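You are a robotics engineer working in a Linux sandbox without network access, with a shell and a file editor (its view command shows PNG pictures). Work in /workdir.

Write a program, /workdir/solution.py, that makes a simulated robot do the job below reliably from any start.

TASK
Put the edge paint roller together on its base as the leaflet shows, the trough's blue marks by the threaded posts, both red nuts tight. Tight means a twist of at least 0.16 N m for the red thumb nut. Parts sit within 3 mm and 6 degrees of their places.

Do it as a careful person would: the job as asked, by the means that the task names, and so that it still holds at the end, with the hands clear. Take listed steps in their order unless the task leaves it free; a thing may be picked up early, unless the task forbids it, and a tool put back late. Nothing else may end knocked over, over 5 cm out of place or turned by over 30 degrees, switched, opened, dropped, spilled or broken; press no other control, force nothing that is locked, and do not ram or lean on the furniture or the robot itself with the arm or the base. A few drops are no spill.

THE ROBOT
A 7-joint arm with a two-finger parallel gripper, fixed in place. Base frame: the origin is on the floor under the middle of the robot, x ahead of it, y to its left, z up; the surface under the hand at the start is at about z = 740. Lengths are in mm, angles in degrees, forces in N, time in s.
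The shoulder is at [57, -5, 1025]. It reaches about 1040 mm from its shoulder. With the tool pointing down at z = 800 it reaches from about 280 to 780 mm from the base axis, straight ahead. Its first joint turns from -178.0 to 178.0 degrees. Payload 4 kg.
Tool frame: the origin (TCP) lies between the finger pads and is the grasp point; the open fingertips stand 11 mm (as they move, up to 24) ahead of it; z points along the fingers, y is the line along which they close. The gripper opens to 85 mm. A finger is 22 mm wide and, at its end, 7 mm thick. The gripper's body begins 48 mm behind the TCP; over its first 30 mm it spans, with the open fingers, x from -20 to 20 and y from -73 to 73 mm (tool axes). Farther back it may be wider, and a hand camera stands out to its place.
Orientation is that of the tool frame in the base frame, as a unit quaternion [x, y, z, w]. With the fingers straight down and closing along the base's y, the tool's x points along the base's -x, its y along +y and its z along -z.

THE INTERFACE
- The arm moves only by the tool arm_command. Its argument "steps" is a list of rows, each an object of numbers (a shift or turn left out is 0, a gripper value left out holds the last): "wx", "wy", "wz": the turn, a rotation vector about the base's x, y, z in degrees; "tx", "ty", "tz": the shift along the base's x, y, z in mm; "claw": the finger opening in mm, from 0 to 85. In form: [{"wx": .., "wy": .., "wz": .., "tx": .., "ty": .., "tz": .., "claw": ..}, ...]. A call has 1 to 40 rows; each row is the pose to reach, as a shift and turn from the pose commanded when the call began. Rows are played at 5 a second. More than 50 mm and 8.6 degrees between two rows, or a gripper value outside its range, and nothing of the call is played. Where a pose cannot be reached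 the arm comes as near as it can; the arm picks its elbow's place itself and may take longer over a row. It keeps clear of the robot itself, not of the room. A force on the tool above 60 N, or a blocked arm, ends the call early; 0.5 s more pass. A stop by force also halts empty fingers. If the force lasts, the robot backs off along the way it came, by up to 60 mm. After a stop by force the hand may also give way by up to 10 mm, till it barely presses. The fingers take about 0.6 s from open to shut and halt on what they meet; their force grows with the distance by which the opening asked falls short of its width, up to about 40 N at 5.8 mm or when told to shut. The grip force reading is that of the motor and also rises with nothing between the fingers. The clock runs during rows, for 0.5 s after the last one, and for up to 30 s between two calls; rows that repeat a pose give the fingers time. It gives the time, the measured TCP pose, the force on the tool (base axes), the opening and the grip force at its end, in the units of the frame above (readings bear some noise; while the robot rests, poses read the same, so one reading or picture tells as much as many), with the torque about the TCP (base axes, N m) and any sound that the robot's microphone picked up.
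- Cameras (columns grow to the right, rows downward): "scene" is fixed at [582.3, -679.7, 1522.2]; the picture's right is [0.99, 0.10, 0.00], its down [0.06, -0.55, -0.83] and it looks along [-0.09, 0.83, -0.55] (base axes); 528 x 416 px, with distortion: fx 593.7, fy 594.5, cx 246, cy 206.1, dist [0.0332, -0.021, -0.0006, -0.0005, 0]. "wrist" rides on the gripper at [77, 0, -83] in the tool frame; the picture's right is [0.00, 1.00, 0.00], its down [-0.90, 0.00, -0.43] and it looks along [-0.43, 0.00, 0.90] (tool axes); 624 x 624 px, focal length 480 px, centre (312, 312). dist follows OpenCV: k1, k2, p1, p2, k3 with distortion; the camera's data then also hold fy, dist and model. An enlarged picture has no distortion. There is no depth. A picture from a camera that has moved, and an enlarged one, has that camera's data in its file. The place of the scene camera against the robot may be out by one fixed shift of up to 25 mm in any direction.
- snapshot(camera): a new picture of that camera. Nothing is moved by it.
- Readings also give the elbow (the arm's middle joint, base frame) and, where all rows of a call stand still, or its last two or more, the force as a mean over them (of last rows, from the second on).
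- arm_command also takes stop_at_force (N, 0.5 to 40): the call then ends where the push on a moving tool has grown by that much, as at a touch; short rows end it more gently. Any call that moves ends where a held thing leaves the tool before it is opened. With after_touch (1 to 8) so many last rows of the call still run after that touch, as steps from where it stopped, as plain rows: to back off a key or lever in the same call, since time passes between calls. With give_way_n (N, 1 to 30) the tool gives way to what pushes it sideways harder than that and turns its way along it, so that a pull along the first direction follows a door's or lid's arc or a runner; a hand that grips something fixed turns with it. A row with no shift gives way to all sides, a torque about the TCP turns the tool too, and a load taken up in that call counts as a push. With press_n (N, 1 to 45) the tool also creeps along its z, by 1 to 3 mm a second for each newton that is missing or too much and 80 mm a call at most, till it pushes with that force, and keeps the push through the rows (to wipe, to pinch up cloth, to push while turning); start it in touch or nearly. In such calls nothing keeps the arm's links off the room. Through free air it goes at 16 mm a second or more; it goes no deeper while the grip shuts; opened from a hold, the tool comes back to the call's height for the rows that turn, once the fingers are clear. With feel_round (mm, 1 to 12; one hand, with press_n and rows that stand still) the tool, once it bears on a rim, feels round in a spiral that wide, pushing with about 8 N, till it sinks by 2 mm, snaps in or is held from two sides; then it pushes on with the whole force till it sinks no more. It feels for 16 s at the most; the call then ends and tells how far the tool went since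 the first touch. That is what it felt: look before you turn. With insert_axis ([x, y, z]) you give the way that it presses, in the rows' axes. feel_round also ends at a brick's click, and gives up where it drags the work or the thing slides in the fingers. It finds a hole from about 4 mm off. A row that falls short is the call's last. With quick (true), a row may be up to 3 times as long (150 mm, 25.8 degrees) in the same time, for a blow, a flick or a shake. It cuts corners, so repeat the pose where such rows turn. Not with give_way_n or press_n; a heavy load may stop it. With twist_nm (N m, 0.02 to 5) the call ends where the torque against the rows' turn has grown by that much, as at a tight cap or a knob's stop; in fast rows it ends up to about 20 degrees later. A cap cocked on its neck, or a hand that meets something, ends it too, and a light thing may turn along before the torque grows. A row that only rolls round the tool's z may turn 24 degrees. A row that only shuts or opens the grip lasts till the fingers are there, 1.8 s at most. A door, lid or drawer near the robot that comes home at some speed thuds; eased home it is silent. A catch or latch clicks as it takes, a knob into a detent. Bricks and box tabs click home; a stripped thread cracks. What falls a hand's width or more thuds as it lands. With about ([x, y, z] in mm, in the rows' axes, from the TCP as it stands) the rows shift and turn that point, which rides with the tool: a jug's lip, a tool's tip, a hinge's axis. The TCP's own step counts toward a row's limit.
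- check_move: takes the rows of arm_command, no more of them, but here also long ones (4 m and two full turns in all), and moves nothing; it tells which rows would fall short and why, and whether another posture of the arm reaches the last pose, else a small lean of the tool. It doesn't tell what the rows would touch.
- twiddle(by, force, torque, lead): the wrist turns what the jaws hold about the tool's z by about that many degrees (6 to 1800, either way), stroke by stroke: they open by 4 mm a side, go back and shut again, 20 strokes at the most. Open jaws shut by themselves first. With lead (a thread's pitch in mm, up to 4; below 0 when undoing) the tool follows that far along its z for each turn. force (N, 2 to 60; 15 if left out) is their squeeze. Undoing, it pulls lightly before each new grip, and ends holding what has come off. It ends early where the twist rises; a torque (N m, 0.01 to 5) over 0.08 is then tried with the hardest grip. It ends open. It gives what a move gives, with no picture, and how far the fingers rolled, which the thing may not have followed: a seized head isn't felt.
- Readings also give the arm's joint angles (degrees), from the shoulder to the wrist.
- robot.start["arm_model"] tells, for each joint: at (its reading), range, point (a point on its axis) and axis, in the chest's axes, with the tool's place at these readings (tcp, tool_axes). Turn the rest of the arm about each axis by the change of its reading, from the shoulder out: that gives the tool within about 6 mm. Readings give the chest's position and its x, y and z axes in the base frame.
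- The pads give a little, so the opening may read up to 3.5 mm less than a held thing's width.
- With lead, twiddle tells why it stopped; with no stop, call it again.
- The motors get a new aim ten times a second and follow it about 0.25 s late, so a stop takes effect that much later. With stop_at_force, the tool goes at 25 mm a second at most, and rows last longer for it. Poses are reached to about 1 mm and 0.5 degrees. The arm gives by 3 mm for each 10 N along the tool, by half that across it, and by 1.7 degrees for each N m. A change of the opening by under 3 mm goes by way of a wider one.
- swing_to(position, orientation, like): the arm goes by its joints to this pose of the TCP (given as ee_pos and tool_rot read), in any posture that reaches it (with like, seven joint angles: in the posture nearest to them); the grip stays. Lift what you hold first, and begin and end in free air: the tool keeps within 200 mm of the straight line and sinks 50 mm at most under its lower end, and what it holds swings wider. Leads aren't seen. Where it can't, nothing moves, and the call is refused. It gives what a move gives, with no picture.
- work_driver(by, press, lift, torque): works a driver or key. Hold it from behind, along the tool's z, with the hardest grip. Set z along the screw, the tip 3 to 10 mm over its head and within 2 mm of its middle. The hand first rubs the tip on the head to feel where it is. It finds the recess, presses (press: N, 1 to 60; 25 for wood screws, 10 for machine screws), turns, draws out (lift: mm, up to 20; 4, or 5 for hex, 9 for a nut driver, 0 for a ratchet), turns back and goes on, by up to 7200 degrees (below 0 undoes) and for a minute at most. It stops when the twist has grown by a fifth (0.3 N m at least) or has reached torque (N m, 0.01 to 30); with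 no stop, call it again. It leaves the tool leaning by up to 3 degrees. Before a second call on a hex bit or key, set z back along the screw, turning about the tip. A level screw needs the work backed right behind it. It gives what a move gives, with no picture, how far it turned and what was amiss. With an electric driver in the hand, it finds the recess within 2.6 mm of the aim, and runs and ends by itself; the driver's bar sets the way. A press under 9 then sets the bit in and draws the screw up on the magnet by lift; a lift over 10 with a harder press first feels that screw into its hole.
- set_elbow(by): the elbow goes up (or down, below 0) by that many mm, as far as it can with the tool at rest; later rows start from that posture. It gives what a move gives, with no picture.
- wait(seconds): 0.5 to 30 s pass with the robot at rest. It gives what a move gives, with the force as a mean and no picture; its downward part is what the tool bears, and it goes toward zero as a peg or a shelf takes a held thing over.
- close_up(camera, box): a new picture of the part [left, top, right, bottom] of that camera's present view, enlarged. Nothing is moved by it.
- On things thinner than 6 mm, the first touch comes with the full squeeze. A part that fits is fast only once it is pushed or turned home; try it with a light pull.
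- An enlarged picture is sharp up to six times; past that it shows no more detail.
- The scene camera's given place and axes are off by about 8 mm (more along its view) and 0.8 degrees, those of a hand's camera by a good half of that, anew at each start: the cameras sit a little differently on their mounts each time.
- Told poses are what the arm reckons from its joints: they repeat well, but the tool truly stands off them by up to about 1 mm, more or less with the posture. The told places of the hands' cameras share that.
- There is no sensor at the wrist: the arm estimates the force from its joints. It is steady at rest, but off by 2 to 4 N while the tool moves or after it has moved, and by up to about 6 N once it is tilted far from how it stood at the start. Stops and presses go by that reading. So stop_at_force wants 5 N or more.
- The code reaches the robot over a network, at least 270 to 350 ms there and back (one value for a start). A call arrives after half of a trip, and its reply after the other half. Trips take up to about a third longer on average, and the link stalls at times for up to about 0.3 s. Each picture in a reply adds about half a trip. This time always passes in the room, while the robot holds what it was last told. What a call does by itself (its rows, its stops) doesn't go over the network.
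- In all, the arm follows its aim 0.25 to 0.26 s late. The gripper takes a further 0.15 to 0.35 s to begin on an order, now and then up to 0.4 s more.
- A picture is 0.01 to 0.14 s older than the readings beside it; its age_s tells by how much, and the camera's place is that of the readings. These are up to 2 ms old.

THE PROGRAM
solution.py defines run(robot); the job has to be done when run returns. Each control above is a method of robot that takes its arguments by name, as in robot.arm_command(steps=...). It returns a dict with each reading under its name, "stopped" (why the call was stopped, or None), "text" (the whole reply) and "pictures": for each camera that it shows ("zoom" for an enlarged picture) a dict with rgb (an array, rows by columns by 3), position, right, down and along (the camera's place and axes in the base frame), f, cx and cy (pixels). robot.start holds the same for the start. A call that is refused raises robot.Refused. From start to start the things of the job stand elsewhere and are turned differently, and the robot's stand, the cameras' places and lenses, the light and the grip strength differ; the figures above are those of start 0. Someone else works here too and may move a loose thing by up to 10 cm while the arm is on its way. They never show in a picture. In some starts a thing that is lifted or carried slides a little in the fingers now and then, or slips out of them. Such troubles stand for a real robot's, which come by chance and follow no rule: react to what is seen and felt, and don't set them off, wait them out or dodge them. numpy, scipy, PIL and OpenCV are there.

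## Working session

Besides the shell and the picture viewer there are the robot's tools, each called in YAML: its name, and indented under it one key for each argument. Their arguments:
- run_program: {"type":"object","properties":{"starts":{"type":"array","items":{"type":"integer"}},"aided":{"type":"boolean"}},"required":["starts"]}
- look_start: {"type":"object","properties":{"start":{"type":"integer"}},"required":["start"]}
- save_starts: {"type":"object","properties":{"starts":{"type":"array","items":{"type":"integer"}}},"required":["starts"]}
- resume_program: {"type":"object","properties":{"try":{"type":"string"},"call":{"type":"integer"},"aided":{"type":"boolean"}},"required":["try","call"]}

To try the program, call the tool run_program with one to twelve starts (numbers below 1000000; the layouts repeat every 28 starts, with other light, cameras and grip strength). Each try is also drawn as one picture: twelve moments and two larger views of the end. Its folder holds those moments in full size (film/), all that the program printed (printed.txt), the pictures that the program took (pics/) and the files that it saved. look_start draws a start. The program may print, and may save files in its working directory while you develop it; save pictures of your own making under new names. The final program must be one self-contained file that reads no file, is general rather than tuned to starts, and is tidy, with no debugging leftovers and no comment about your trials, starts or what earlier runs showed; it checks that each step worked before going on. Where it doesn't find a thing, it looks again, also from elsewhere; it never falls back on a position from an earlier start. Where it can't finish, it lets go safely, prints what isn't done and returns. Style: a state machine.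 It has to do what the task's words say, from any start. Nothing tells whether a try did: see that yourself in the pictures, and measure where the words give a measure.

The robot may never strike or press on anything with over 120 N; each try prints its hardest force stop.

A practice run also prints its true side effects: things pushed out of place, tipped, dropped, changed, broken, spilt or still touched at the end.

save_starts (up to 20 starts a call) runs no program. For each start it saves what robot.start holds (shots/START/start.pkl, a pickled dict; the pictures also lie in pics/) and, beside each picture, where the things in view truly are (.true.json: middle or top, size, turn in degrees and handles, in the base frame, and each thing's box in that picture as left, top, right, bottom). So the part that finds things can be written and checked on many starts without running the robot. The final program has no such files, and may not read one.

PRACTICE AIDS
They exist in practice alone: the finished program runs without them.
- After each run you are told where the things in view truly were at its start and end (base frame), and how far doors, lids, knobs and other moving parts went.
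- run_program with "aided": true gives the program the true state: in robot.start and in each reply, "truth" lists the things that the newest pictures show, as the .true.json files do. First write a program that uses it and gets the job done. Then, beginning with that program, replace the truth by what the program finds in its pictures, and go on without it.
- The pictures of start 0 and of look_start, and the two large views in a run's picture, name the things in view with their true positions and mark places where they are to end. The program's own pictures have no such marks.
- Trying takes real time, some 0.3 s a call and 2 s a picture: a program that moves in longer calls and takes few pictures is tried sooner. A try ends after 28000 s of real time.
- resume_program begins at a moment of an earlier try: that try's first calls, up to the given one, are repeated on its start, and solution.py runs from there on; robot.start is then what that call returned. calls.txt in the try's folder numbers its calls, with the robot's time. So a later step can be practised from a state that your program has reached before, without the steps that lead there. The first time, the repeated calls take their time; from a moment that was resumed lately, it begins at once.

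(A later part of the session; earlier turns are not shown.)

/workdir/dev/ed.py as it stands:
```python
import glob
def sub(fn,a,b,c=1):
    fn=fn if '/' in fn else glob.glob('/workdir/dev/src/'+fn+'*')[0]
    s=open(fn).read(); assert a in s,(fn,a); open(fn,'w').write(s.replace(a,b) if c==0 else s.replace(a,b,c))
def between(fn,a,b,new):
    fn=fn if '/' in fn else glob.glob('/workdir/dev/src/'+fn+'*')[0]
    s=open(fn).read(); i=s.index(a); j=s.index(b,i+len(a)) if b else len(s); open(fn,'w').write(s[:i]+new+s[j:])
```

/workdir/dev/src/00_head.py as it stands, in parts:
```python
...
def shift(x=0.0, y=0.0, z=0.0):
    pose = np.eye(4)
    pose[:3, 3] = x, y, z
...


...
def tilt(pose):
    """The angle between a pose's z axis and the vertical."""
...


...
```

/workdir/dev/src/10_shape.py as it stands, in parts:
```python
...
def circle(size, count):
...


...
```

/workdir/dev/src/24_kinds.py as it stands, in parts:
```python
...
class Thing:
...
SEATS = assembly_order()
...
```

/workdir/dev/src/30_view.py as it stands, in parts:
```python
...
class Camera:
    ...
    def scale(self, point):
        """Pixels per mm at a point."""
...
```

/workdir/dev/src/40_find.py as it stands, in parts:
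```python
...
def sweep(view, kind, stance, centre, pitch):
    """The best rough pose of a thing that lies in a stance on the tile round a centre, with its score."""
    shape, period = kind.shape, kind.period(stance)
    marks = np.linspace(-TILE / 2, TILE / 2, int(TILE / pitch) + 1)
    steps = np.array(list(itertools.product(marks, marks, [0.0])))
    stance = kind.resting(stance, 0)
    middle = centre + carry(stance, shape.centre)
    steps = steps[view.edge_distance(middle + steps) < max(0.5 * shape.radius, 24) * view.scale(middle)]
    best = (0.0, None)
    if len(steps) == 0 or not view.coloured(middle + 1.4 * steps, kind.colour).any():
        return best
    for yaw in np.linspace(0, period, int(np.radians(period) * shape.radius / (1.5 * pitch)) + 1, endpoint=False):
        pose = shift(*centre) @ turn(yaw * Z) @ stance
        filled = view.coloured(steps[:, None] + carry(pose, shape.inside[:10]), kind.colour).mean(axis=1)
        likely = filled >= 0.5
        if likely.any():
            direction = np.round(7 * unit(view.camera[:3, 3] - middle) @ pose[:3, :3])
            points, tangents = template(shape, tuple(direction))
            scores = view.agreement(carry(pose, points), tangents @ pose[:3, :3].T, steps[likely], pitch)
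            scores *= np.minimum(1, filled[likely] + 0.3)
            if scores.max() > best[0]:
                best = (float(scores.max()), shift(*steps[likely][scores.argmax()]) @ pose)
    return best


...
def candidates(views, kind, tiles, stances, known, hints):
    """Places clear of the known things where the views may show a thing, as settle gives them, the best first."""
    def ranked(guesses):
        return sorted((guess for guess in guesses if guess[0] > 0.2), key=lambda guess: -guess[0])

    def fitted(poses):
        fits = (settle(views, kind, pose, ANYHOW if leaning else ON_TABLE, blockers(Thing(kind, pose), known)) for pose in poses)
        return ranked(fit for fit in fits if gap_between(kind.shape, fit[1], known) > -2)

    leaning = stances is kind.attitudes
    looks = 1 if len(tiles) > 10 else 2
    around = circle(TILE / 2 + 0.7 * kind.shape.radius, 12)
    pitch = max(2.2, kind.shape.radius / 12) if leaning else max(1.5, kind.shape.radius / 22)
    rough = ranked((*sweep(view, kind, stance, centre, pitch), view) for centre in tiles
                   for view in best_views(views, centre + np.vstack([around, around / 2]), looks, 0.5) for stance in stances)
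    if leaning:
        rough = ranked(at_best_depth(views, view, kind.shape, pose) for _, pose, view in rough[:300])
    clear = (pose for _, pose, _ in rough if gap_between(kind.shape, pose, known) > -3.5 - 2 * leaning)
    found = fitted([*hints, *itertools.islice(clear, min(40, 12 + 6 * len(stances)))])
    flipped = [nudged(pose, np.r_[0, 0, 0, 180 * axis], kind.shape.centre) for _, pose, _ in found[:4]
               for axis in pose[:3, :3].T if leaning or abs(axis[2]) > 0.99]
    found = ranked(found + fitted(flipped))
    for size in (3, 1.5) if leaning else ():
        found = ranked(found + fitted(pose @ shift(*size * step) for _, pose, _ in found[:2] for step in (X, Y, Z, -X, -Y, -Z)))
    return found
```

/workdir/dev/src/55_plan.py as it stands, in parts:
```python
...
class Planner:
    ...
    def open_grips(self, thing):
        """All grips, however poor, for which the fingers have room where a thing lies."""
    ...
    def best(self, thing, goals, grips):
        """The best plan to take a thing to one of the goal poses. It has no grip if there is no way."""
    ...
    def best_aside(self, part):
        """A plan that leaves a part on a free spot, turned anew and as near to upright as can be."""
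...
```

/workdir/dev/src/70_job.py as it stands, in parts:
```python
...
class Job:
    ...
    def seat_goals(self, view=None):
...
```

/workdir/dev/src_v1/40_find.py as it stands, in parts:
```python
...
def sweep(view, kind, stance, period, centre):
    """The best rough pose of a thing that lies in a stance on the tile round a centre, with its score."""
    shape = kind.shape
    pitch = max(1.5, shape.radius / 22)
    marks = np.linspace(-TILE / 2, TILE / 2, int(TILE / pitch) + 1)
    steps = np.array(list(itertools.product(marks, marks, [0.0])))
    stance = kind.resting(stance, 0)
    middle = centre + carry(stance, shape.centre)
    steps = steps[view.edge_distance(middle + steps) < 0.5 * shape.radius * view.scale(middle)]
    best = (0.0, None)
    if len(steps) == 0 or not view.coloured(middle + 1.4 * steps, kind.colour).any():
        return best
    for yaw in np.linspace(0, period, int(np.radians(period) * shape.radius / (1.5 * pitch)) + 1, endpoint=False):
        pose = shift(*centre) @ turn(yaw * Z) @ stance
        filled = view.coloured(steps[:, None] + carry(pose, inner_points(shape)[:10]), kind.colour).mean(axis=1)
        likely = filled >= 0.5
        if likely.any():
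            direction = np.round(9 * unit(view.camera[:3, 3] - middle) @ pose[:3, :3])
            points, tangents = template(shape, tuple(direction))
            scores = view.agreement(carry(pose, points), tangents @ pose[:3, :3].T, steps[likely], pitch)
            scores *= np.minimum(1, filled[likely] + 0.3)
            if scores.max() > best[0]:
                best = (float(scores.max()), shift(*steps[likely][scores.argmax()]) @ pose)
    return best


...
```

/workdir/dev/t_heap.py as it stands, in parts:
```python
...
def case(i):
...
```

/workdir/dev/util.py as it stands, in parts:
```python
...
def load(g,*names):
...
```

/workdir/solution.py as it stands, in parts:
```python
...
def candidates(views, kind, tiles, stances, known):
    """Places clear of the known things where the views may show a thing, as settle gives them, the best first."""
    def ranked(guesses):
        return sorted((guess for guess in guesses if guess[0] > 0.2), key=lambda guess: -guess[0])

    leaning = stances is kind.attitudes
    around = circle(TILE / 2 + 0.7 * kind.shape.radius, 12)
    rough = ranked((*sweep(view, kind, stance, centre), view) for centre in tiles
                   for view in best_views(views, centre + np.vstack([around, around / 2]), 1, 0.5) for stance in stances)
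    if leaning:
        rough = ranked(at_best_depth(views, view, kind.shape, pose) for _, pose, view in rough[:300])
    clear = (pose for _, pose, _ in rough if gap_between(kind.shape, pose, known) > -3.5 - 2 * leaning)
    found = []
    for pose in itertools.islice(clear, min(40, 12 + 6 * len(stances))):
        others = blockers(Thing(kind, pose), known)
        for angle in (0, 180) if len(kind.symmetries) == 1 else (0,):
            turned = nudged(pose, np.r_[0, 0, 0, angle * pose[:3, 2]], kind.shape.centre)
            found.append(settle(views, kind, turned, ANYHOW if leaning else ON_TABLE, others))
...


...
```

View /workdir/dev/o.png

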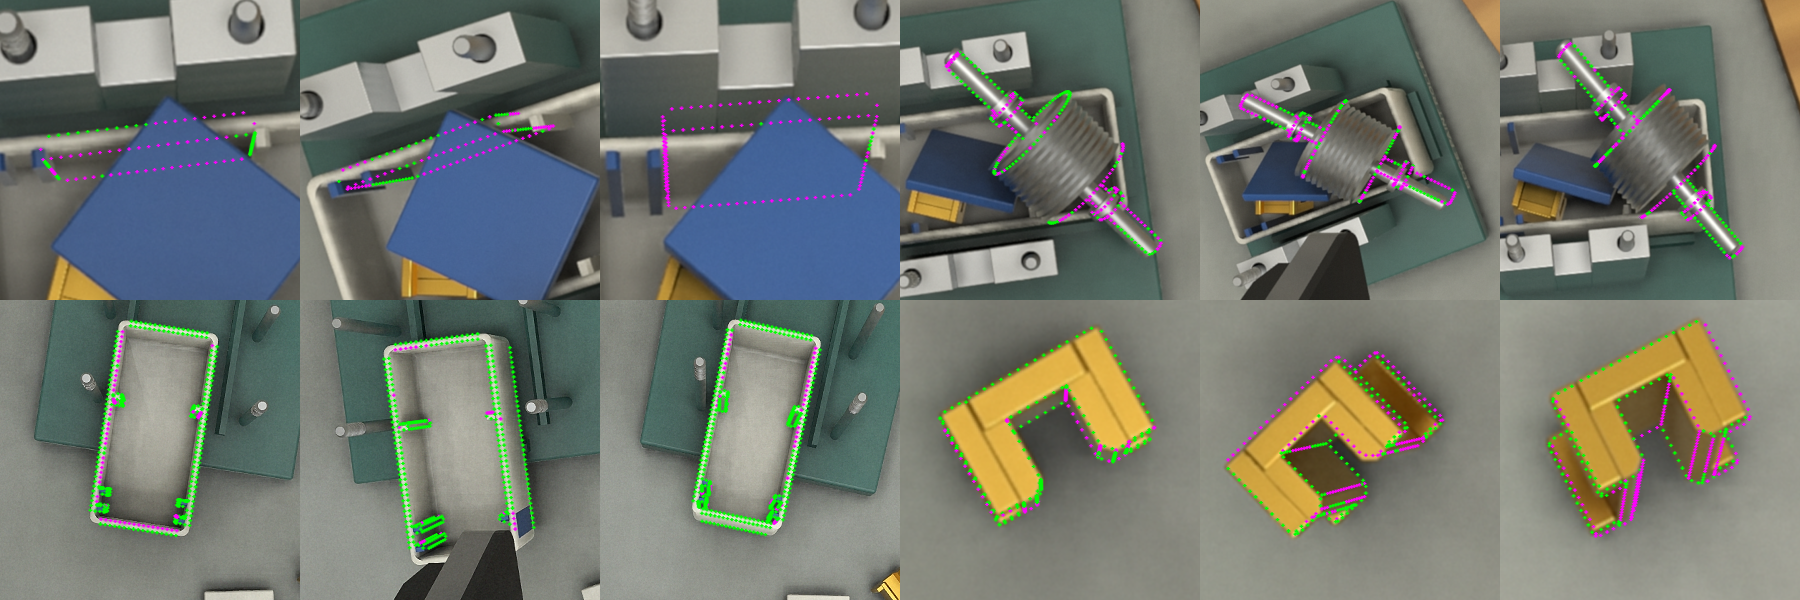

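```bash
cd /workdir/dev; python3 - <<'E'
from ed import *
sub('40',"< 0.5 * shape.radius * view.scale(middle)]","< max(0.5 * shape.radius, 24) * view.scale(middle)]")
sub('40',"np.vstack([around, around / 2]), 1, 0.5) for stance in stances)","np.vstack([around, around / 2]), looks, 0.5) for stance in stances)")
sub('40',"    around = circle(","    looks = 1 if len(tiles) > 10 else 2\n    around = circle(")
sub('40',"""    return ranked(found + fitted(flipped))
""","""    found = ranked(found + fitted(flipped))
    for size in (3, 1.5) if leaning else ():
        found = ranked(found + fitted(pose @ shift(*size * step) for _, pose, _ in found[:2] for step in (X, Y, Z, -X, -Y, -Z)))
    return found
""")
E
export OMP_NUM_THREADS=1; (timeout 570 python3 t_heap.py '[7,14,18,4]' > /tmp/a.txt 2>&1 & timeout 570 python3 t_heap.py '[8,22,24,5]' > /tmp/b.txt 2>&1; wait); sort -n /tmp/a.txt /tmp/b.txt | tr -d "'"
cat > t_heap2.py <<'E'
from t_heap import *
for i in eval(sys.argv[1]):
    if not os.path.exists('/workdir/tmp/heap%d.pkl'%i): continue
    j,kind,near,close,h=case(i); b=j.bench; t=Thing(kind,pickle.load(open('/workdir/tmp/heap%d.pkl'%i,'rb'))); b.things.append(t); t0=time.time()
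    j.seat=[s for s in SEATS if s.kind is kind][-1]; p=j.planner.best(t,j.seat_goals(),kind.grips); w='SEAT'
    if p.cost>=30: p=j.planner.best_aside(t); w='park'
    print(i,kind.name,int(tilt(t.pose)),'NONE %d'%len(j.planner.open_grips(t)) if not p.grip else '%s %s w%.0f+%.0f sq%d c%.0f L%.0f/%.0f'%(w,p.goal[2,:3].round(1),p.grip.width,p.opening-p.grip.width,p.grip.square,p.cost,180-tilt(t.pose@p.grip.pose),180-tilt(p.goal@p.grip.pose)),'%.0fs'%(time.time()-t0),flush=True)
E
(timeout 300 python3 t_heap2.py 'range(0,28,2)' > /tmp/a.txt 2>&1 & timeout 300 python3 t_heap2.py 'range(1,28,2)' > /tmp/b.txt 2>&1; wait); sort -n /tmp/a.txt /tmp/b.txt
```

```text
4 lid 180 d67 [0.38/0.39 6s, 0.88/0.62 24s]  -> 0.8mm tilt 180 like 0.86 3s
5 bearing 90 d93 [0.38/0.23 1s, 0.88/0.85 2s]  -> 1.1mm tilt 90 like 0.76 16s
7 wiper 90 d17 [0.00/0.56 3s, 0.97/0.50 3s]  -> 1.4mm tilt 90 like 0.77 3s
8 roller 14 d24 [0.45/0.42 5s, 0.00/0.27 0s, 0.71/0.40 9s]  -> 1.3mm tilt 169 like 0.86 9s
14 trough 0 d0 [0.91/0.30 6s]  -> 0.6mm tilt 0 like 0.92 31s
18 wiper 90 d46 [0.42/0.60 2s, 1.00/0.50 2s]  -> 0.9mm tilt 90 like 0.88 2s
22 cheek 69 d26 [0.00/0.39 6s, 0.57/0.71 20s]  -> 1.2mm tilt 68 like 0.93 27s
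24 wiper 115 d31 [0.47/0.40 2s, 0.40/0.24 2s, 0.99/0.57 10s]  -> 0.8mm tilt 65 like 0.94 11s
                                                                        ~~~~~~~~~~~~^^
                                                                        ~~~~~~~~~~~~^^
             ~~~~~~~~~~~^^^^^^
             ~~~~~~~~~~~^^^^^^
       [  0.  ,   0.  ,   0.  ,   1.  ]]), width=14, cost=3, square=True), Grip(pose=array([[  0.  ,   1.  ,   0.  ,   0.  ],
       [  0.  ,   0.  ,   0.  ,   1.  ]]), width=14, cost=3, square=True), Grip(pose=array([[  0.  ,   1.  ,   0.  ,   0.  ],
       [  0.  ,   0.  ,   0.  ,   1.  ]]), width=14, cost=3, square=True), Grip(pose=array([[  0.  ,   1.  ,   0.  ,   0.  ],
       [  0.  ,   0.  ,   0.  ,   1.  ]]), width=14, cost=3, square=True), Grip(pose=array([[  0.  ,   1.  ,   0.  ,   0.  ],
       [  0.  ,   0.  ,   0.  ,   1.  ]]), width=14, cost=3, square=True), Grip(pose=array([[  0.  ,   1.  ,   0.  ,   0.  ],
       [  0.  ,   0.  ,   0.  ,   1.  ]]), width=14, cost=3, square=True), Grip(pose=array([[  0.  ,   1.  ,   0.  ,   0.  ],
       [  0.  ,   0.  ,   0.  ,   1.  ]]), width=14, cost=3, square=True), Grip(pose=array([[  0.  ,   1.  ,   0.  ,   0.  ],
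       [  0.  ,   0.  ,   0.  ,   1.  ]]), width=14, cost=3, square=True), Grip(pose=array([[  0.  ,   1.  ,   0.  ,   0.  ],
       [  0.  ,   0.  ,   0.  ,   1.  ]]), width=14, cost=3, square=True), Grip(pose=array([[  0.  ,   1.  ,   0.  ,   0.  ],
       [  0.  ,   0.  ,   0.  ,   1.  ]]), width=14, cost=3, square=True), Grip(pose=array([[  0.  ,   1.  ,   0.  ,   0.  ],
       [  0.  ,   0.  ,   0.  ,   1.  ]]), width=14, cost=3, square=True), Grip(pose=array([[  0.  ,   1.  ,   0.  ,   0.  ],
       [  0.  ,   0.  ,   0.  ,   1.  ]]), width=14, cost=3, square=True), Grip(pose=array([[  0.  ,   1.  ,   0.  ,   0.  ],
       [  0.  ,   0.  ,   0.  ,   1.  ]]), width=14, cost=3, square=True), Grip(pose=array([[  0.  ,   1.  ,   0.  ,   0.  ],
       [  0.  ,   0.  ,   0.  ,   1.  ]]), width=14, cost=3, square=True), Grip(pose=array([[  0.  ,   1.  ,   0.  ,   0.  ],
       [  0.  ,   0.  ,   0.  ,   1.  ]]), width=14, cost=3, square=True), Grip(pose=array([[  0.  ,   1.  ,   0.  ,   0.  ],
       [  0.  ,   0.  ,   0.  ,   1.  ]]), width=14, cost=3, square=True), Grip(pose=array([[  0.  ,   1.  ,   0.  ,   0.  ],
       [  0.  ,   0.  ,   0.  ,   1.  ]]), width=14, cost=3, square=True), Grip(pose=array([[  0.  ,   1.  ,   0.  ,   0.  ],
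       [  0.  ,   0.  ,   0.  ,   1.  ]]), width=14, cost=3, square=True), Grip(pose=array([[  0.  ,   1.  ,   0.  ,   0.  ],
       [  0.  ,   0.  ,   0.  ,   1.  ]]), width=14, cost=3, square=True), Grip(pose=array([[  0.  ,   1.  ,   0.  ,   0.  ],
       [  0.  ,   0.  ,   0.  ,   1.  ]]), width=14, cost=3, square=True), Grip(pose=array([[  0.  ,   1.  ,   0.  ,   0.  ],
       [  0.  ,   0.  ,   0.  ,   1.  ]]), width=14, cost=3, square=True), Grip(pose=array([[  0.  ,   1.  ,   0.  ,   0.  ],
       [  0.  ,   0.  ,   0.  ,   1.  ]]), width=14, cost=3, square=True), Grip(pose=array([[  0.  ,   1.  ,   0.  ,   0.  ],
       [  0.  ,   0.  ,   0.  ,   1.  ]]), width=14, cost=3, square=True), Grip(pose=array([[  0.  ,   1.  ,   0.  ,   0.  ],
       [  0.  ,   0.  ,   0.  ,   1.  ]]), width=14, cost=3, square=True), Grip(pose=array([[  0.  ,   1.  ,   0.  ,   0.  ],
       [  0.  ,   0.  ,   0.  ,   1.  ]]), width=14, cost=3, square=True), Grip(pose=array([[  0.  ,   1.  ,   0.  ,   0.  ],
       [  0.  ,   0.  ,   0.  ,   1.  ]]), width=14, cost=3, square=True), Grip(pose=array([[  0.  ,   1.  ,   0.  ,   0.  ],
       [  0.  ,   0.  ,   0.  ,   1.  ]]), width=14, cost=3, square=True), Grip(pose=array([[  0.  ,   1.  ,   0.  ,   0.  ],
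       [  0.  ,   0.  ,   0.  ,   1.  ]]), width=14, cost=3, square=True), Grip(pose=array([[  0.  ,   1.  ,   0.  ,   0.  ],
       [  0.  ,   0.  ,   0.  ,   1.  ]]), width=14, cost=3, square=True), Grip(pose=array([[  0.  ,   1.  ,   0.  ,   0.  ],
       [  0.  ,   0.  ,   0.  ,   1.  ]]), width=14, cost=3, square=True), Grip(pose=array([[  0.  ,   1.  ,   0.  ,   0.  ],
       [  0.  ,   0.  ,   0.  ,   1.  ]]), width=14, cost=3, square=True), Grip(pose=array([[  0.  ,   1.  ,   0.  ,   0.  ],
       [  0.  ,   0.  ,   0.  ,   1.  ]]), width=14, cost=3, square=True), Grip(pose=array([[  0.  ,   1.  ,   0.  ,   0.  ],
       [  0.  ,   0.  ,   0.  ,   1.  ]]), width=14, cost=3, square=True), Grip(pose=array([[  0.  ,   1.  ,   0.  ,   0.  ],
       [  0.  ,   0.  ,   0.  ,   1.  ]]), width=14, cost=3, square=True), Grip(pose=array([[  0.  ,   1.  ,   0.  ,   0.  ],
       [  0.  ,   0.  ,   0.  ,   1.  ]]), width=14, cost=3, square=True), Grip(pose=array([[  0.  ,   1.  ,   0.  ,   0.  ],
       [  0.  ,   0.  ,   0.  ,   1.  ]]), width=14, cost=3, square=True), Grip(pose=array([[  0.  ,   1.  ,   0.  ,   0.  ],
       [  0.  ,   0.  ,   0.  ,   1.  ]]), width=14, cost=3, square=True), Grip(pose=array([[  0.  ,  -1.  ,   0.  ,   0.  ],
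       [  0.  ,   0.  ,   0.  ,   1.  ]]), width=14, cost=3, square=True), Grip(pose=array([[  0.  ,  -1.  ,   0.  ,   0.  ],
       [  0.  ,   0.  ,   0.  ,   1.  ]]), width=14, cost=3, square=True), Grip(pose=array([[  0.  ,  -1.  ,   0.  ,   0.  ],
       [  0.  ,   0.  ,   0.  ,   1.  ]]), width=14, cost=3, square=True), Grip(pose=array([[  0.  ,  -1.  ,   0.  ,   0.  ],
       [  0.  ,   0.  ,   0.  ,   1.  ]]), width=14, cost=3, square=True), Grip(pose=array([[  0.  ,  -1.  ,   0.  ,   0.  ],
       [  0.  ,   0.  ,   0.  ,   1.  ]]), width=14, cost=3, square=True), Grip(pose=array([[  0.  ,  -1.  ,   0.  ,   0.  ],
       [  0.  ,   0.  ,   0.  ,   1.  ]]), width=14, cost=3, square=True), Grip(pose=array([[  0.  ,  -1.  ,   0.  ,   0.  ],
       [  0.  ,   0.  ,   0.  ,   1.  ]]), width=14, cost=3, square=True), Grip(pose=array([[  0.  ,  -1.  ,   0.  ,   0.  ],
       [  0.  ,   0.  ,   0.  ,   1.  ]]), width=14, cost=3, square=True), Grip(pose=array([[  0.  ,  -1.  ,   0.  ,   0.  ],
       [  0.  ,   0.  ,   0.  ,   1.  ]]), width=14, cost=3, square=True), Grip(pose=array([[  0.  ,  -1.  ,   0.  ,   0.  ],
       [  0.  ,   0.  ,   0.  ,   1.  ]]), width=14, cost=3, square=True), Grip(pose=array([[  0.  ,  -1.  ,   0.  ,   0.  ],
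       [  0.  ,   0.  ,   0.  ,   1.  ]]), width=14, cost=3, square=True), Grip(pose=array([[  0.  ,  -1.  ,   0.  ,   0.  ],
       [  0.  ,   0.  ,   0.  ,   1.  ]]), width=14, cost=3, square=True), Grip(pose=array([[  0.  ,  -1.  ,   0.  ,   0.  ],
       [  0.  ,   0.  ,   0.  ,   1.  ]]), width=14, cost=3, square=True), Grip(pose=array([[  0.  ,  -1.  ,   0.  ,   0.  ],
       [  0.  ,   0.  ,   0.  ,   1.  ]]), width=14, cost=3, square=True), Grip(pose=array([[  0.  ,  -1.  ,   0.  ,   0.  ],
       [  0.  ,   0.  ,   0.  ,   1.  ]]), width=14, cost=3, square=True), Grip(pose=array([[  0.  ,  -1.  ,   0.  ,   0.  ],
       [  0.  ,   0.  ,   0.  ,   1.  ]]), width=14, cost=3, square=True), Grip(pose=array([[  0.  ,  -1.  ,   0.  ,   0.  ],
       [  0.  ,   0.  ,   0.  ,   1.  ]]), width=14, cost=3, square=True), Grip(pose=array([[  0.  ,  -1.  ,   0.  ,   0.  ],
       [  0.  ,   0.  ,   0.  ,   1.  ]]), width=14, cost=3, square=True), Grip(pose=array([[  0.  ,  -1.  ,   0.  ,   0.  ],
       [  0.  ,   0.  ,   0.  ,   1.  ]]), width=14, cost=3, square=True), Grip(pose=array([[  0.  ,  -1.  ,   0.  ,   0.  ],
       [  0.  ,   0.  ,   0.  ,   1.  ]]), width=14, cost=3, square=True), Grip(pose=array([[  0.  ,  -1.  ,   0.  ,   0.  ],
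       [  0.  ,   0.  ,   0.  ,   1.  ]]), width=14, cost=3, square=True), Grip(pose=array([[  0.  ,  -1.  ,   0.  ,   0.  ],
       [  0.  ,   0.  ,   0.  ,   1.  ]]), width=14, cost=3, square=True), Grip(pose=array([[  0.  ,  -1.  ,   0.  ,   0.  ],
       [  0.  ,   0.  ,   0.  ,   1.  ]]), width=14, cost=3, square=True), Grip(pose=array([[  0.  ,  -1.  ,   0.  ,   0.  ],
       [  0.  ,   0.  ,   0.  ,   1.  ]]), width=14, cost=3, square=True), Grip(pose=array([[  0.  ,  -1.  ,   0.  ,   0.  ],
       [  0.  ,   0.  ,   0.  ,   1.  ]]), width=14, cost=3, square=True), Grip(pose=array([[  0.  ,  -1.  ,   0.  ,   0.  ],
       [  0.  ,   0.  ,   0.  ,   1.  ]]), width=14, cost=3, square=True), Grip(pose=array([[  0.  ,  -1.  ,   0.  ,   0.  ],
       [  0.  ,   0.  ,   0.  ,   1.  ]]), width=14, cost=3, square=True), Grip(pose=array([[  0.  ,  -1.  ,   0.  ,   0.  ],
       [  0.  ,   0.  ,   0.  ,   1.  ]]), width=14, cost=3, square=True), Grip(pose=array([[  0.  ,  -1.  ,   0.  ,   0.  ],
       [  0.  ,   0.  ,   0.  ,   1.  ]]), width=14, cost=3, square=True), Grip(pose=array([[  0.  ,  -1.  ,   0.  ,   0.  ],
       [  0.  ,   0.  ,   0.  ,   1.  ]]), width=14, cost=3, square=True), Grip(pose=array([[  0.  ,  -1.  ,   0.  ,   0.  ],
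       [  0.  ,   0.  ,   0.  ,   1.  ]]), width=14, cost=3, square=True), Grip(pose=array([[  0.  ,  -1.  ,   0.  ,   0.  ],
       [  0.  ,   0.  ,   0.  ,   1.  ]]), width=14, cost=3, square=True), Grip(pose=array([[  0.  ,  -1.  ,   0.  ,   0.  ],
       [  0.  ,   0.  ,   0.  ,   1.  ]]), width=14, cost=3, square=True), Grip(pose=array([[  0.  ,  -1.  ,   0.  ,   0.  ],
       [  0.  ,   0.  ,   0.  ,   1.  ]]), width=14, cost=3, square=True), Grip(pose=array([[  0.  ,  -1.  ,   0.  ,   0.  ],
       [  0.  ,   0.  ,   0.  ,   1.  ]]), width=14, cost=3, square=True), Grip(pose=array([[  0.  ,  -1.  ,   0.  ,   0.  ],
       [  0.  ,   0.  ,   0.  ,   1.  ]]), width=14, cost=3, square=True), Grip(pose=array([[  0.  ,  -1.  ,   0.  ,   0.  ],
       [  0.  ,   0.  ,   0.  ,   1.  ]]), width=14, cost=3, square=True), Grip(pose=array([[  0.  ,  -1.  ,   0.  ,   0.  ],
       [  0.  ,   0.  ,   0.  ,   1.  ]]), width=14, cost=3, square=True), Grip(pose=array([[  0.  ,  -1.  ,   0.  ,   0.  ],
       [  0.  ,   0.  ,   0.  ,   1.  ]]), width=14, cost=3, square=True), Grip(pose=array([[  0.  ,  -1.  ,   0.  ,   0.  ],
       [  0.  ,   0.  ,   0.  ,   1.  ]]), width=14, cost=3, square=True), Grip(pose=array([[  0.  ,  -1.  ,   0.  ,   0.  ],
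       [  0.  ,   0.  ,   0.  ,   1.  ]]), width=14, cost=3, square=True), Grip(pose=array([[  0.  ,  -1.  ,   0.  ,   0.  ],
       [  0.  ,   0.  ,   0.  ,   1.  ]]), width=14, cost=3, square=True), Grip(pose=array([[  0.  ,  -1.  ,   0.  ,   0.  ],
       [  0.  ,   0.  ,   0.  ,   1.  ]]), width=14, cost=3, square=True), Grip(pose=array([[  0.  ,  -1.  ,   0.  ,   0.  ],
       [  0.  ,   0.  ,   0.  ,   1.  ]]), width=14, cost=3, square=True), Grip(pose=array([[  0.  ,  -1.  ,   0.  ,   0.  ],
       [  0.  ,   0.  ,   0.  ,   1.  ]]), width=14, cost=3, square=True), Grip(pose=array([[  0.  ,  -1.  ,   0.  ,   0.  ],
       [  0.  ,   0.  ,   0.  ,   1.  ]]), width=14, cost=3, square=True), Grip(pose=array([[  0.  ,  -1.  ,   0.  ,   0.  ],
       [  0.  ,   0.  ,   0.  ,   1.  ]]), width=14, cost=3, square=True), Grip(pose=array([[  0.  ,  -1.  ,   0.  ,   0.  ],
       [  0.  ,   0.  ,   0.  ,   1.  ]]), width=14, cost=3, square=True), Grip(pose=array([[  0.  ,  -1.  ,   0.  ,   0.  ],
       [  0.  ,   0.  ,   0.  ,   1.  ]]), width=14, cost=3, square=True), Grip(pose=array([[  0.  ,  -1.  ,   0.  ,   0.  ],
       [  0.  ,   0.  ,   0.  ,   1.  ]]), width=14, cost=3, square=True), Grip(pose=array([[  0.  ,  -1.  ,   0.  ,   0.  ],
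       [  0.  ,   0.  ,   0.  ,   1.  ]]), width=14, cost=3, square=True), Grip(pose=array([[  0.  ,  -1.  ,   0.  ,   0.  ],
       [  0.  ,   0.  ,   0.  ,   1.  ]]), width=14, cost=3, square=True), Grip(pose=array([[  0.  ,  -1.  ,   0.  ,   0.  ],
       [  0.  ,   0.  ,   0.  ,   1.  ]]), width=14, cost=3, square=True), Grip(pose=array([[  0.  ,  -1.  ,   0.  ,   0.  ],
       [  0.  ,   0.  ,   0.  ,   1.  ]]), width=14, cost=3, square=True), Grip(pose=array([[  0.  ,  -1.  ,   0.  ,   0.  ],
       [  0.  ,   0.  ,   0.  ,   1.  ]]), width=14, cost=3, square=True), Grip(pose=array([[  0.  ,  -1.  ,   0.  ,   0.  ],
       [  0.  ,   0.  ,   0.  ,   1.  ]]), width=14, cost=3, square=True), Grip(pose=array([[ -0.  ,   1.  ,   0.  ,   0.  ],
       [  0.  ,   0.  ,   0.  ,   1.  ]]), width=14, cost=3, square=True), Grip(pose=array([[ -0.  ,   1.  ,   0.  ,   0.  ],
       [  0.  ,   0.  ,   0.  ,   1.  ]]), width=14, cost=3, square=True), Grip(pose=array([[ -0.  ,   1.  ,   0.  ,   0.  ],
       [  0.  ,   0.  ,   0.  ,   1.  ]]), width=14, cost=3, square=True), Grip(pose=array([[ -0.  ,   1.  ,   0.  ,   0.  ],
       [  0.  ,   0.  ,   0.  ,   1.  ]]), width=14, cost=3, square=True), Grip(pose=array([[ -0.  ,   1.  ,   0.  ,   0.  ],
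       [  0.  ,   0.  ,   0.  ,   1.  ]]), width=14, cost=3, square=True), Grip(pose=array([[ -0.  ,   1.  ,   0.  ,   0.  ],
       [  0.  ,   0.  ,   0.  ,   1.  ]]), width=14, cost=3, square=True), Grip(pose=array([[ -0.  ,   1.  ,   0.  ,   0.  ],
       [  0.  ,   0.  ,   0.  ,   1.  ]]), width=14, cost=3, square=True), Grip(pose=array([[ -0.  ,   1.  ,   0.  ,   0.  ],
       [  0.  ,   0.  ,   0.  ,   1.  ]]), width=14, cost=3, square=True), Grip(pose=array([[ -0.  ,   1.  ,   0.  ,   0.  ],
       [  0.  ,   0.  ,   0.  ,   1.  ]]), width=14, cost=3, square=True), Grip(pose=array([[ -0.  ,   1.  ,   0.  ,   0.  ],
       [  0.  ,   0.  ,   0.  ,   1.  ]]), width=14, cost=3, square=True), Grip(pose=array([[ -0.  ,   1.  ,   0.  ,   0.  ],
       [  0.  ,   0.  ,   0.  ,   1.  ]]), width=14, cost=3, square=True), Grip(pose=array([[ -0.  ,   1.  ,   0.  ,   0.  ],
       [  0.  ,   0.  ,   0.  ,   1.  ]]), width=14, cost=3, square=True), Grip(pose=array([[ -0.  ,   1.  ,   0.  ,   0.  ],
       [  0.  ,   0.  ,   0.  ,   1.  ]]), width=14, cost=3, square=True), Grip(pose=array([[ -0.  ,   1.  ,   0.  ,   0.  ],
       [  0.  ,   0.  ,   0.  ,   1.  ]]), width=14, cost=3, square=True), Grip(pose=array([[ -0.  ,   1.  ,   0.  ,   0.  ],
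       [  0.  ,   0.  ,   0.  ,   1.  ]]), width=14, cost=3, square=True), Grip(pose=array([[ -0.  ,   1.  ,   0.  ,   0.  ],
       [  0.  ,   0.  ,   0.  ,   1.  ]]), width=14, cost=3, square=True), Grip(pose=array([[ -0.  ,   1.  ,   0.  ,   0.  ],
       [  0.  ,   0.  ,   0.  ,   1.  ]]), width=14, cost=3, square=True), Grip(pose=array([[ -0.  ,   1.  ,   0.  ,   0.  ],
       [  0.  ,   0.  ,   0.  ,   1.  ]]), width=14, cost=3, square=True), Grip(pose=array([[ -0.  ,   1.  ,   0.  ,   0.  ],
       [  0.  ,   0.  ,   0.  ,   1.  ]]), width=14, cost=3, square=True), Grip(pose=array([[ -0.  ,   1.  ,   0.  ,   0.  ],
< truncated lines 126-1700 >
...0.97, 56.08],
       [-0.26,  0.  , -0.97, 56.08],
       [-0.26, -0.  ,  0.97,  2.92],
       [-0.26, -0.  ,  0.97,  2.92],
       [-0.26, -0.  ,  0.97, -8.86],
       [-0.26, -0.  ,  0.97, 21.92],
       [-0.26, -0.  ,  0.97, 21.92],
       [-0.26, -0.  ,  0.97, 28.13],
       [-0.26, -0.  ,  0.97, 28.13],
       [-0.26, -0.  , -0.97, -2.92],
       [-0.26, -0.  , -0.97, -2.92],
       [-0.26, -0.  , -0.97, 17.86],
       [-0.26, -0.  , -0.97, 26.86],
       [-0.26, -0.  , -0.97, 37.08],
       [-0.26, -0.  , -0.97, 37.08],
       [-0.26, -0.  , -0.97, 43.87],
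       [-0.26, -0.  , -0.97, 43.87],
       [-0.26, -0.  , -0.97, 56.08],
       [-0.26, -0.  , -0.97, 56.08],
       [-0.38,  0.  ,  0.92,  3.66],
       [-0.38,  0.  ,  0.92,  3.66],
       [-0.38,  0.  ,  0.92, -8.08],
       [-0.38,  0.  ,  0.92, 22.66],
       [-0.38,  0.  ,  0.92, 22.66],
       [-0.38,  0.  ,  0.92, 28.48],
       [-0.38,  0.  ,  0.92, 28.48],
       [-0.38,  0.  , -0.92, -3.66],
       [-0.38,  0.  , -0.92, -3.66],
       [-0.38,  0.  , -0.92, 17.08],
       [-0.38,  0.  , -0.92, 26.08],
       [-0.38,  0.  , -0.92, 36.34],
       [-0.38,  0.  , -0.92, 36.34],
       [-0.38,  0.  , -0.92, 43.52],
       [-0.38,  0.  , -0.92, 43.52],
       [-0.38,  0.  , -0.92, 55.34],
       [-0.38,  0.  , -0.92, 55.34],
       [-0.38, -0.  ,  0.92,  3.66],
       [-0.38, -0.  ,  0.92,  3.66],
       [-0.38, -0.  ,  0.92, -8.08],
       [-0.38, -0.  ,  0.92, 22.66],
       [-0.38, -0.  ,  0.92, 22.66],
       [-0.38, -0.  ,  0.92, 28.48],
       [-0.38, -0.  ,  0.92, 28.48],
       [-0.38, -0.  , -0.92, -3.66],
       [-0.38, -0.  , -0.92, -3.66],
       [-0.38, -0.  , -0.92, 17.08],
       [-0.38, -0.  , -0.92, 26.08],
       [-0.38, -0.  , -0.92, 36.34],
       [-0.38, -0.  , -0.92, 36.34],
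       [-0.38, -0.  , -0.92, 43.52],
       [-0.38, -0.  , -0.92, 43.52],
       [-0.38, -0.  , -0.92, 55.34],
       [-0.38, -0.  , -0.92, 55.34],
       [-0.5 ,  0.  ,  0.87,  4.69],
       [-0.5 ,  0.  ,  0.87,  4.69],
       [-0.5 ,  0.  ,  0.87, -7.01],
       [-0.5 ,  0.  ,  0.87, 23.69],
       [-0.5 ,  0.  ,  0.87, 23.69],
       [-0.5 ,  0.  ,  0.87, 28.95],
       [-0.5 ,  0.  ,  0.87, 28.95],
       [-0.5 ,  0.  , -0.87, -4.69],
       [-0.5 ,  0.  , -0.87, -4.69],
       [-0.5 ,  0.  , -0.87, 16.01],
       [-0.5 ,  0.  , -0.87, 25.01],
       [-0.5 ,  0.  , -0.87, 35.31],
       [-0.5 ,  0.  , -0.87, 35.31],
       [-0.5 ,  0.  , -0.87, 43.05],
       [-0.5 ,  0.  , -0.87, 43.05],
       [-0.5 ,  0.  , -0.87, 54.31],
       [-0.5 ,  0.  , -0.87, 54.31],
       [-0.5 , -0.  ,  0.87,  4.69],
       [-0.5 , -0.  ,  0.87,  4.69],
       [-0.5 , -0.  ,  0.87, -7.01],
       [-0.5 , -0.  ,  0.87, 23.69],
       [-0.5 , -0.  ,  0.87, 23.69],
       [-0.5 , -0.  ,  0.87, 28.95],
       [-0.5 , -0.  ,  0.87, 28.95],
       [-0.5 , -0.  , -0.87, -4.69],
       [-0.5 , -0.  , -0.87, -4.69],
       [-0.5 , -0.  , -0.87, 16.01],
       [-0.5 , -0.  , -0.87, 25.01],
       [-0.5 , -0.  , -0.87, 35.31],
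       [-0.5 , -0.  , -0.87, 35.31],
       [-0.5 , -0.  , -0.87, 43.05],
       [-0.5 , -0.  , -0.87, 43.05],
       [-0.5 , -0.  , -0.87, 54.31],
       [-0.5 , -0.  , -0.87, 54.31],
       [-0.61,  0.  ,  0.79,  5.97],
       [-0.61,  0.  ,  0.79,  5.97],
       [-0.61,  0.  ,  0.79, -5.67],
       [-0.61,  0.  ,  0.79, 24.97],
       [-0.61,  0.  ,  0.79, 24.97],
       [-0.61,  0.  ,  0.79, 24.97],
       [-0.61,  0.  ,  0.79, 24.97],
       [-0.61,  0.  ,  0.79, 29.54],
       [-0.61,  0.  ,  0.79, 29.54],
       [-0.61,  0.  , -0.79, -5.97],
       [-0.61,  0.  , -0.79, -5.97],
       [-0.61,  0.  , -0.79, 14.67],
       [-0.61,  0.  , -0.79, 23.67],
       [-0.61,  0.  , -0.79, 34.03],
       [-0.61,  0.  , -0.79, 34.03],
       [-0.61,  0.  , -0.79, 42.46],
       [-0.61,  0.  , -0.79, 42.46],
       [-0.61,  0.  , -0.79, 53.03],
       [-0.61,  0.  , -0.79, 53.03],
       [-0.61,  0.  , -0.79, 53.03],
       [-0.61,  0.  , -0.79, 53.03],
       [-0.61, -0.  ,  0.79,  5.97],
       [-0.61, -0.  ,  0.79,  5.97],
       [-0.61, -0.  ,  0.79, 24.97],
       [-0.61, -0.  ,  0.79, 24.97],
       [-0.61, -0.  ,  0.79, 29.54],
       [-0.61, -0.  ,  0.79, 29.54],
       [-0.61, -0.  , -0.79, -5.97],
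       [-0.61, -0.  , -0.79, -5.97],
       [-0.61, -0.  , -0.79, 14.67],
       [-0.61, -0.  , -0.79, 34.03],
       [-0.61, -0.  , -0.79, 34.03],
       [-0.61, -0.  , -0.79, 42.46],
       [-0.61, -0.  , -0.79, 42.46],
       [-0.61, -0.  , -0.79, 53.03],
       [-0.61, -0.  , -0.79, 53.03],
       [-0.71,  0.  ,  0.71,  7.5 ],
       [-0.71,  0.  ,  0.71,  7.5 ],
       [-0.71,  0.  ,  0.71, -4.07],
       [-0.71,  0.  ,  0.71, 26.5 ],
       [-0.71,  0.  ,  0.71, 26.5 ],
       [-0.71,  0.  ,  0.71, 26.5 ],
       [-0.71,  0.  ,  0.71, 26.5 ],
       [-0.71,  0.  ,  0.71, 30.24],
       [-0.71,  0.  ,  0.71, 30.24],
       [-0.71,  0.  , -0.71, -7.5 ],
       [-0.71,  0.  , -0.71, -7.5 ],
       [-0.71,  0.  , -0.71, 13.07],
       [-0.71,  0.  , -0.71, 22.07],
       [-0.71,  0.  , -0.71, 32.5 ],
       [-0.71,  0.  , -0.71, 32.5 ],
       [-0.71,  0.  , -0.71, 41.76],
       [-0.71,  0.  , -0.71, 41.76],
       [-0.71,  0.  , -0.71, 51.5 ],
       [-0.71,  0.  , -0.71, 51.5 ],
       [-0.71,  0.  , -0.71, 51.5 ],
       [-0.71,  0.  , -0.71, 51.5 ],
       [-0.71, -0.  ,  0.71,  7.5 ],
       [-0.71, -0.  ,  0.71,  7.5 ],
       [-0.71, -0.  ,  0.71, 26.5 ],
       [-0.71, -0.  ,  0.71, 26.5 ],
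       [-0.71, -0.  ,  0.71, 30.24],
       [-0.71, -0.  ,  0.71, 30.24],
       [-0.71, -0.  , -0.71, -7.5 ],
       [-0.71, -0.  , -0.71, -7.5 ],
       [-0.71, -0.  , -0.71, 13.07],
       [-0.71, -0.  , -0.71, 32.5 ],
       [-0.71, -0.  , -0.71, 32.5 ],
       [-0.71, -0.  , -0.71, 41.76],
       [-0.71, -0.  , -0.71, 41.76],
       [-0.71, -0.  , -0.71, 51.5 ],
       [-0.71, -0.  , -0.71, 51.5 ],
       [-0.79,  0.  ,  0.61,  9.24],
       [-0.79,  0.  ,  0.61,  9.24],
       [-0.79,  0.  ,  0.61, -2.26],
       [-0.79,  0.  ,  0.61, 28.24],
       [-0.79,  0.  ,  0.61, 28.24],
       [-0.79,  0.  ,  0.61, 28.24],
       [-0.79,  0.  ,  0.61, 28.24],
       [-0.79,  0.  ,  0.61, 31.04],
       [-0.79,  0.  ,  0.61, 31.04],
       [-0.79,  0.  , -0.61, -9.24],
       [-0.79,  0.  , -0.61, -9.24],
       [-0.79,  0.  , -0.61, 11.26],
       [-0.79,  0.  , -0.61, 20.26],
       [-0.79,  0.  , -0.61, 30.76],
       [-0.79,  0.  , -0.61, 30.76],
       [-0.79,  0.  , -0.61, 40.96],
       [-0.79,  0.  , -0.61, 40.96],
       [-0.79,  0.  , -0.61, 49.76],
       [-0.79,  0.  , -0.61, 49.76],
       [-0.79,  0.  , -0.61, 49.76],
       [-0.79,  0.  , -0.61, 49.76],
       [-0.79, -0.  ,  0.61,  9.24],
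       [-0.79, -0.  ,  0.61,  9.24],
       [-0.79, -0.  ,  0.61, 28.24],
       [-0.79, -0.  ,  0.61, 28.24],
       [-0.79, -0.  ,  0.61, 31.04],
       [-0.79, -0.  ,  0.61, 31.04],
       [-0.79, -0.  , -0.61, -9.24],
       [-0.79, -0.  , -0.61, -9.24],
       [-0.79, -0.  , -0.61, 11.26],
       [-0.79, -0.  , -0.61, 30.76],
       [-0.79, -0.  , -0.61, 30.76],
       [-0.79, -0.  , -0.61, 40.96],
       [-0.79, -0.  , -0.61, 40.96],
       [-0.79, -0.  , -0.61, 49.76],
       [-0.79, -0.  , -0.61, 49.76],
       [-0.87,  0.  ,  0.5 , -0.24],
       [-0.87,  0.  ,  0.5 , -9.24],
       [-0.87,  0.  ,  0.5 , 11.16],
       [-0.87,  0.  ,  0.5 , 11.16],
       [-0.87,  0.  ,  0.5 , 30.16],
       [-0.87,  0.  ,  0.5 , 30.16],
       [-0.87,  0.  ,  0.5 , 30.16],
       [-0.87,  0.  ,  0.5 , 30.16],
       [-0.87,  0.  ,  0.5 , 31.93],
       [-0.87,  0.  ,  0.5 , 31.93],
       [-0.87,  0.  , -0.5 ,  9.24],
       [-0.87,  0.  , -0.5 , 18.24],
       [-0.87,  0.  , -0.5 , 28.84],
       [-0.87,  0.  , -0.5 , 28.84],
       [-0.87,  0.  , -0.5 , 40.07],
       [-0.87,  0.  , -0.5 , 40.07],
       [-0.87,  0.  , -0.5 , 47.84],
       [-0.87,  0.  , -0.5 , 47.84],
       [-0.87,  0.  , -0.5 , 47.84],
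       [-0.87,  0.  , -0.5 , 47.84],
       [-0.87, -0.  ,  0.5 , -9.24],
       [-0.87, -0.  ,  0.5 , 11.16],
       [-0.87, -0.  ,  0.5 , 11.16],
       [-0.87, -0.  ,  0.5 , 30.16],
       [-0.87, -0.  ,  0.5 , 30.16],
       [-0.87, -0.  ,  0.5 , 31.93],
       [-0.87, -0.  ,  0.5 , 31.93],
       [-0.87, -0.  , -0.5 ,  9.24],
       [-0.87, -0.  , -0.5 , 28.84],
       [-0.87, -0.  , -0.5 , 28.84],
       [-0.87, -0.  , -0.5 , 40.07],
       [-0.87, -0.  , -0.5 , 40.07],
       [-0.87, -0.  , -0.5 , 47.84],
       [-0.87, -0.  , -0.5 , 47.84],
       [-0.92,  0.  ,  0.38,  1.92],
       [-0.92,  0.  ,  0.38, -7.08],
       [-0.92,  0.  ,  0.38, 13.23],
       [-0.92,  0.  ,  0.38, 13.23],
       [-0.92,  0.  ,  0.38, 32.23],
       [-0.92,  0.  ,  0.38, 32.23],
       [-0.92,  0.  ,  0.38, 32.23],
       [-0.92,  0.  ,  0.38, 32.23],
       [-0.92,  0.  ,  0.38, 32.88],
       [-0.92,  0.  ,  0.38, 32.88],
       [-0.92,  0.  , -0.38,  7.08],
       [-0.92,  0.  , -0.38, 16.08],
       [-0.92,  0.  , -0.38, 26.77],
       [-0.92,  0.  , -0.38, 26.77],
       [-0.92,  0.  , -0.38, 39.12],
       [-0.92,  0.  , -0.38, 39.12],
       [-0.92,  0.  , -0.38, 45.77],
       [-0.92,  0.  , -0.38, 45.77],
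       [-0.92,  0.  , -0.38, 45.77],
       [-0.92,  0.  , -0.38, 45.77],
       [-0.92, -0.  ,  0.38, -7.08],
       [-0.92, -0.  ,  0.38, 13.23],
       [-0.92, -0.  ,  0.38, 13.23],
       [-0.92, -0.  ,  0.38, 32.23],
       [-0.92, -0.  ,  0.38, 32.23],
       [-0.92, -0.  ,  0.38, 32.88],
       [-0.92, -0.  ,  0.38, 32.88],
       [-0.92, -0.  , -0.38,  7.08],
       [-0.92, -0.  , -0.38, 26.77],
       [-0.92, -0.  , -0.38, 26.77],
       [-0.92, -0.  , -0.38, 39.12],
       [-0.92, -0.  , -0.38, 39.12],
       [-0.92, -0.  , -0.38, 45.77],
       [-0.92, -0.  , -0.38, 45.77],
       [-0.97,  0.  ,  0.26,  4.21],
       [-0.97,  0.  ,  0.26, -4.79],
       [-0.97,  0.  ,  0.26, 15.42],
       [-0.97,  0.  ,  0.26, 15.42],
       [-0.97,  0.  ,  0.26, 33.89],
       [-0.97,  0.  ,  0.26, 33.89],
       [-0.97,  0.  ,  0.26, 34.42],
       [-0.97,  0.  ,  0.26, 34.42],
       [-0.97,  0.  ,  0.26, 34.42],
       [-0.97,  0.  ,  0.26, 34.42],
       [-0.97,  0.  , -0.26,  4.79],
       [-0.97,  0.  , -0.26, 13.79],
       [-0.97,  0.  , -0.26, 24.58],
       [-0.97,  0.  , -0.26, 24.58],
       [-0.97,  0.  , -0.26, 38.11],
       [-0.97,  0.  , -0.26, 38.11],
       [-0.97,  0.  , -0.26, 43.58],
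       [-0.97,  0.  , -0.26, 43.58],
       [-0.97,  0.  , -0.26, 43.58],
       [-0.97,  0.  , -0.26, 43.58],
       [-0.97, -0.  ,  0.26, -4.79],
       [-0.97, -0.  ,  0.26, 15.42],
       [-0.97, -0.  ,  0.26, 15.42],
       [-0.97, -0.  ,  0.26, 33.89],
       [-0.97, -0.  ,  0.26, 33.89],
       [-0.97, -0.  ,  0.26, 34.42],
       [-0.97, -0.  ,  0.26, 34.42],
       [-0.97, -0.  , -0.26,  4.79],
       [-0.97, -0.  , -0.26, 24.58],
       [-0.97, -0.  , -0.26, 24.58],
       [-0.97, -0.  , -0.26, 38.11],
       [-0.97, -0.  , -0.26, 38.11],
       [-0.97, -0.  , -0.26, 43.58],
       [-0.97, -0.  , -0.26, 43.58],
       [-0.99,  0.  ,  0.13,  6.59],
       [-0.99,  0.  ,  0.13, -2.41],
       [-0.99,  0.  ,  0.13, 17.69],
       [-0.99,  0.  ,  0.13, 17.69],
       [-0.99,  0.  ,  0.13, 34.94],
       [-0.99,  0.  ,  0.13, 34.94],
       [-0.99,  0.  ,  0.13, 36.69],
       [-0.99,  0.  ,  0.13, 36.69],
       [-0.99,  0.  ,  0.13, 36.69],
       [-0.99,  0.  ,  0.13, 36.69],
       [-0.99,  0.  , -0.13,  2.41],
       [-0.99,  0.  , -0.13, 11.41],
       [-0.99,  0.  , -0.13, 22.31],
       [-0.99,  0.  , -0.13, 22.31],
       [-0.99,  0.  , -0.13, 37.06],
       [-0.99,  0.  , -0.13, 37.06],
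       [-0.99,  0.  , -0.13, 41.31],
       [-0.99,  0.  , -0.13, 41.31],
       [-0.99,  0.  , -0.13, 41.31],
       [-0.99,  0.  , -0.13, 41.31],
       [-0.99, -0.  ,  0.13, -2.41],
       [-0.99, -0.  ,  0.13, 17.69],
       [-0.99, -0.  ,  0.13, 17.69],
       [-0.99, -0.  ,  0.13, 34.94],
       [-0.99, -0.  ,  0.13, 34.94],
       [-0.99, -0.  ,  0.13, 36.69],
       [-0.99, -0.  ,  0.13, 36.69],
       [-0.99, -0.  , -0.13,  2.41],
       [-0.99, -0.  , -0.13, 22.31],
       [-0.99, -0.  , -0.13, 22.31],
       [-0.99, -0.  , -0.13, 37.06],
       [-0.99, -0.  , -0.13, 37.06],
       [-0.99, -0.  , -0.13, 41.31],
       [-0.99, -0.  , -0.13, 41.31],
       [-1.  ,  0.  , -0.  ,  0.  ],
       [-1.  ,  0.  , -0.  ,  9.  ],
       [-1.  ,  0.  , -0.  , 20.  ],
       [-1.  ,  0.  , -0.  , 20.  ],
       [-1.  ,  0.  , -0.  , 36.  ],
       [-1.  ,  0.  , -0.  , 36.  ],
       [-1.  ,  0.  , -0.  , 39.  ],
       [-1.  ,  0.  , -0.  , 39.  ],
       [-1.  ,  0.  , -0.  , 39.  ],
       [-1.  ,  0.  , -0.  , 39.  ],
       [-1.  , -0.  ,  0.  ,  0.  ],
       [-1.  , -0.  ,  0.  , 20.  ],
       [-1.  , -0.  ,  0.  , 20.  ],
       [-1.  , -0.  , -0.  , 36.  ],
       [-1.  , -0.  , -0.  , 36.  ],
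       [-1.  , -0.  , -0.  , 39.  ],
       [-1.  , -0.  , -0.  , 39.  ],
       [0., 0., 0., 1.]]), array([[-1., -0.,  0.,  0.],
       [0., 0., 0., 1.]]), array([[-1., -0.,  0.,  0.],
       [0., 0., 0., 1.]]), array([[-1., -0.,  0.,  0.],
       [0., 0., 1., 0.],
       [0., 0., 1., 0.],
       [0., 0., 1., 0.],
       [0., 1., 0., 0.],
       [0., 1., 0., 0.],
       [0., 1., 0., 0.],
    hosts = [self.fitted[host] for host in seat.hosts]
    hosts = [self.fitted[host] for host in seat.hosts]
    j.seat=[s for s in SEATS if s.kind is kind][-1]; p=j.planner.best(t,j.seat_goals(),kind.grips); w='SEAT'
    j.seat=[s for s in SEATS if s.kind is kind][-1]; p=j.planner.best(t,j.seat_goals(),kind.grips); w='SEAT'
    pose = self.bench.seat_pose(self.seat, view)
    pose = self.bench.seat_pose(self.seat, view)
  File "/workdir/dev/src/60_bench.py", line 238, in seat_pose
  File "/workdir/dev/src/60_bench.py", line 238, in seat_pose
  File "/workdir/dev/src/70_job.py", line 60, in seat_goals
  File "/workdir/dev/src/70_job.py", line 60, in seat_goals
  File "/workdir/dev/t_heap2.py", line 5, in <module>
  File "/workdir/dev/t_heap2.py", line 5, in <module>
0 roller 0 SEAT [-0. -0.  1.] w30+16 sq1 c4 L0/0 0s
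KeyError: Seat(name='left bearing', kind=Kind(name='bearing', shape=<data.Shape object at 0x7f9d2644d5b0>, colour=((0.03, 0.6), (-2.0, -0.48), (-2.5, 0.7)), symmetries=[array([[1., 0., 0., 0.],
KeyError: Seat(name='right cheek', kind=Kind(name='cheek', shape=<data.Shape object at 0x7fe803034e90>, colour=((-0.14, 0.17), (-0.2, 0.14), (-1.0, 1.5)), symmetries=[array([[1., 0., 0., 0.],
Traceback (most recent call last):
Traceback (most recent call last):
1 keeper 0 SEAT [0. 0. 1.] w68+16 sq1 c7 L0/0 0s
2 keeper 0 NONE 0 13s
3 nut 0 SEAT [-0.  0.  1.] w25+16 sq1 c7 L8/7 1s
4 lid 179 park [ 0.   0.6 -0.8] w52+10 sq1 c22 L30/4 11s
5 bearing 90 park [ 0.5 -0.   0.9] w24+16 sq1 c36 L30/30 4s
6 bearing 90 park [0.  0.7 0.7] w21+6 sq1 c52 L15/30 4s
7 wiper 90 park [0. 1. 0.] w42+3 sq1 c27 L0/0 6s
9 keeper 0 SEAT [0. 0. 1.] w16+16 sq1 c9 L0/0 0s
11 nut 0 SEAT [0. 0. 1.] w25+16 sq1 c7 L8/7 1s
13 lid 0 SEAT [0. 0. 1.] w14+16 sq0 c5 L0/0 0s
15 cheek 90 park [0. 0. 1.] w68+16 sq1 c45 L45/45 4s
```

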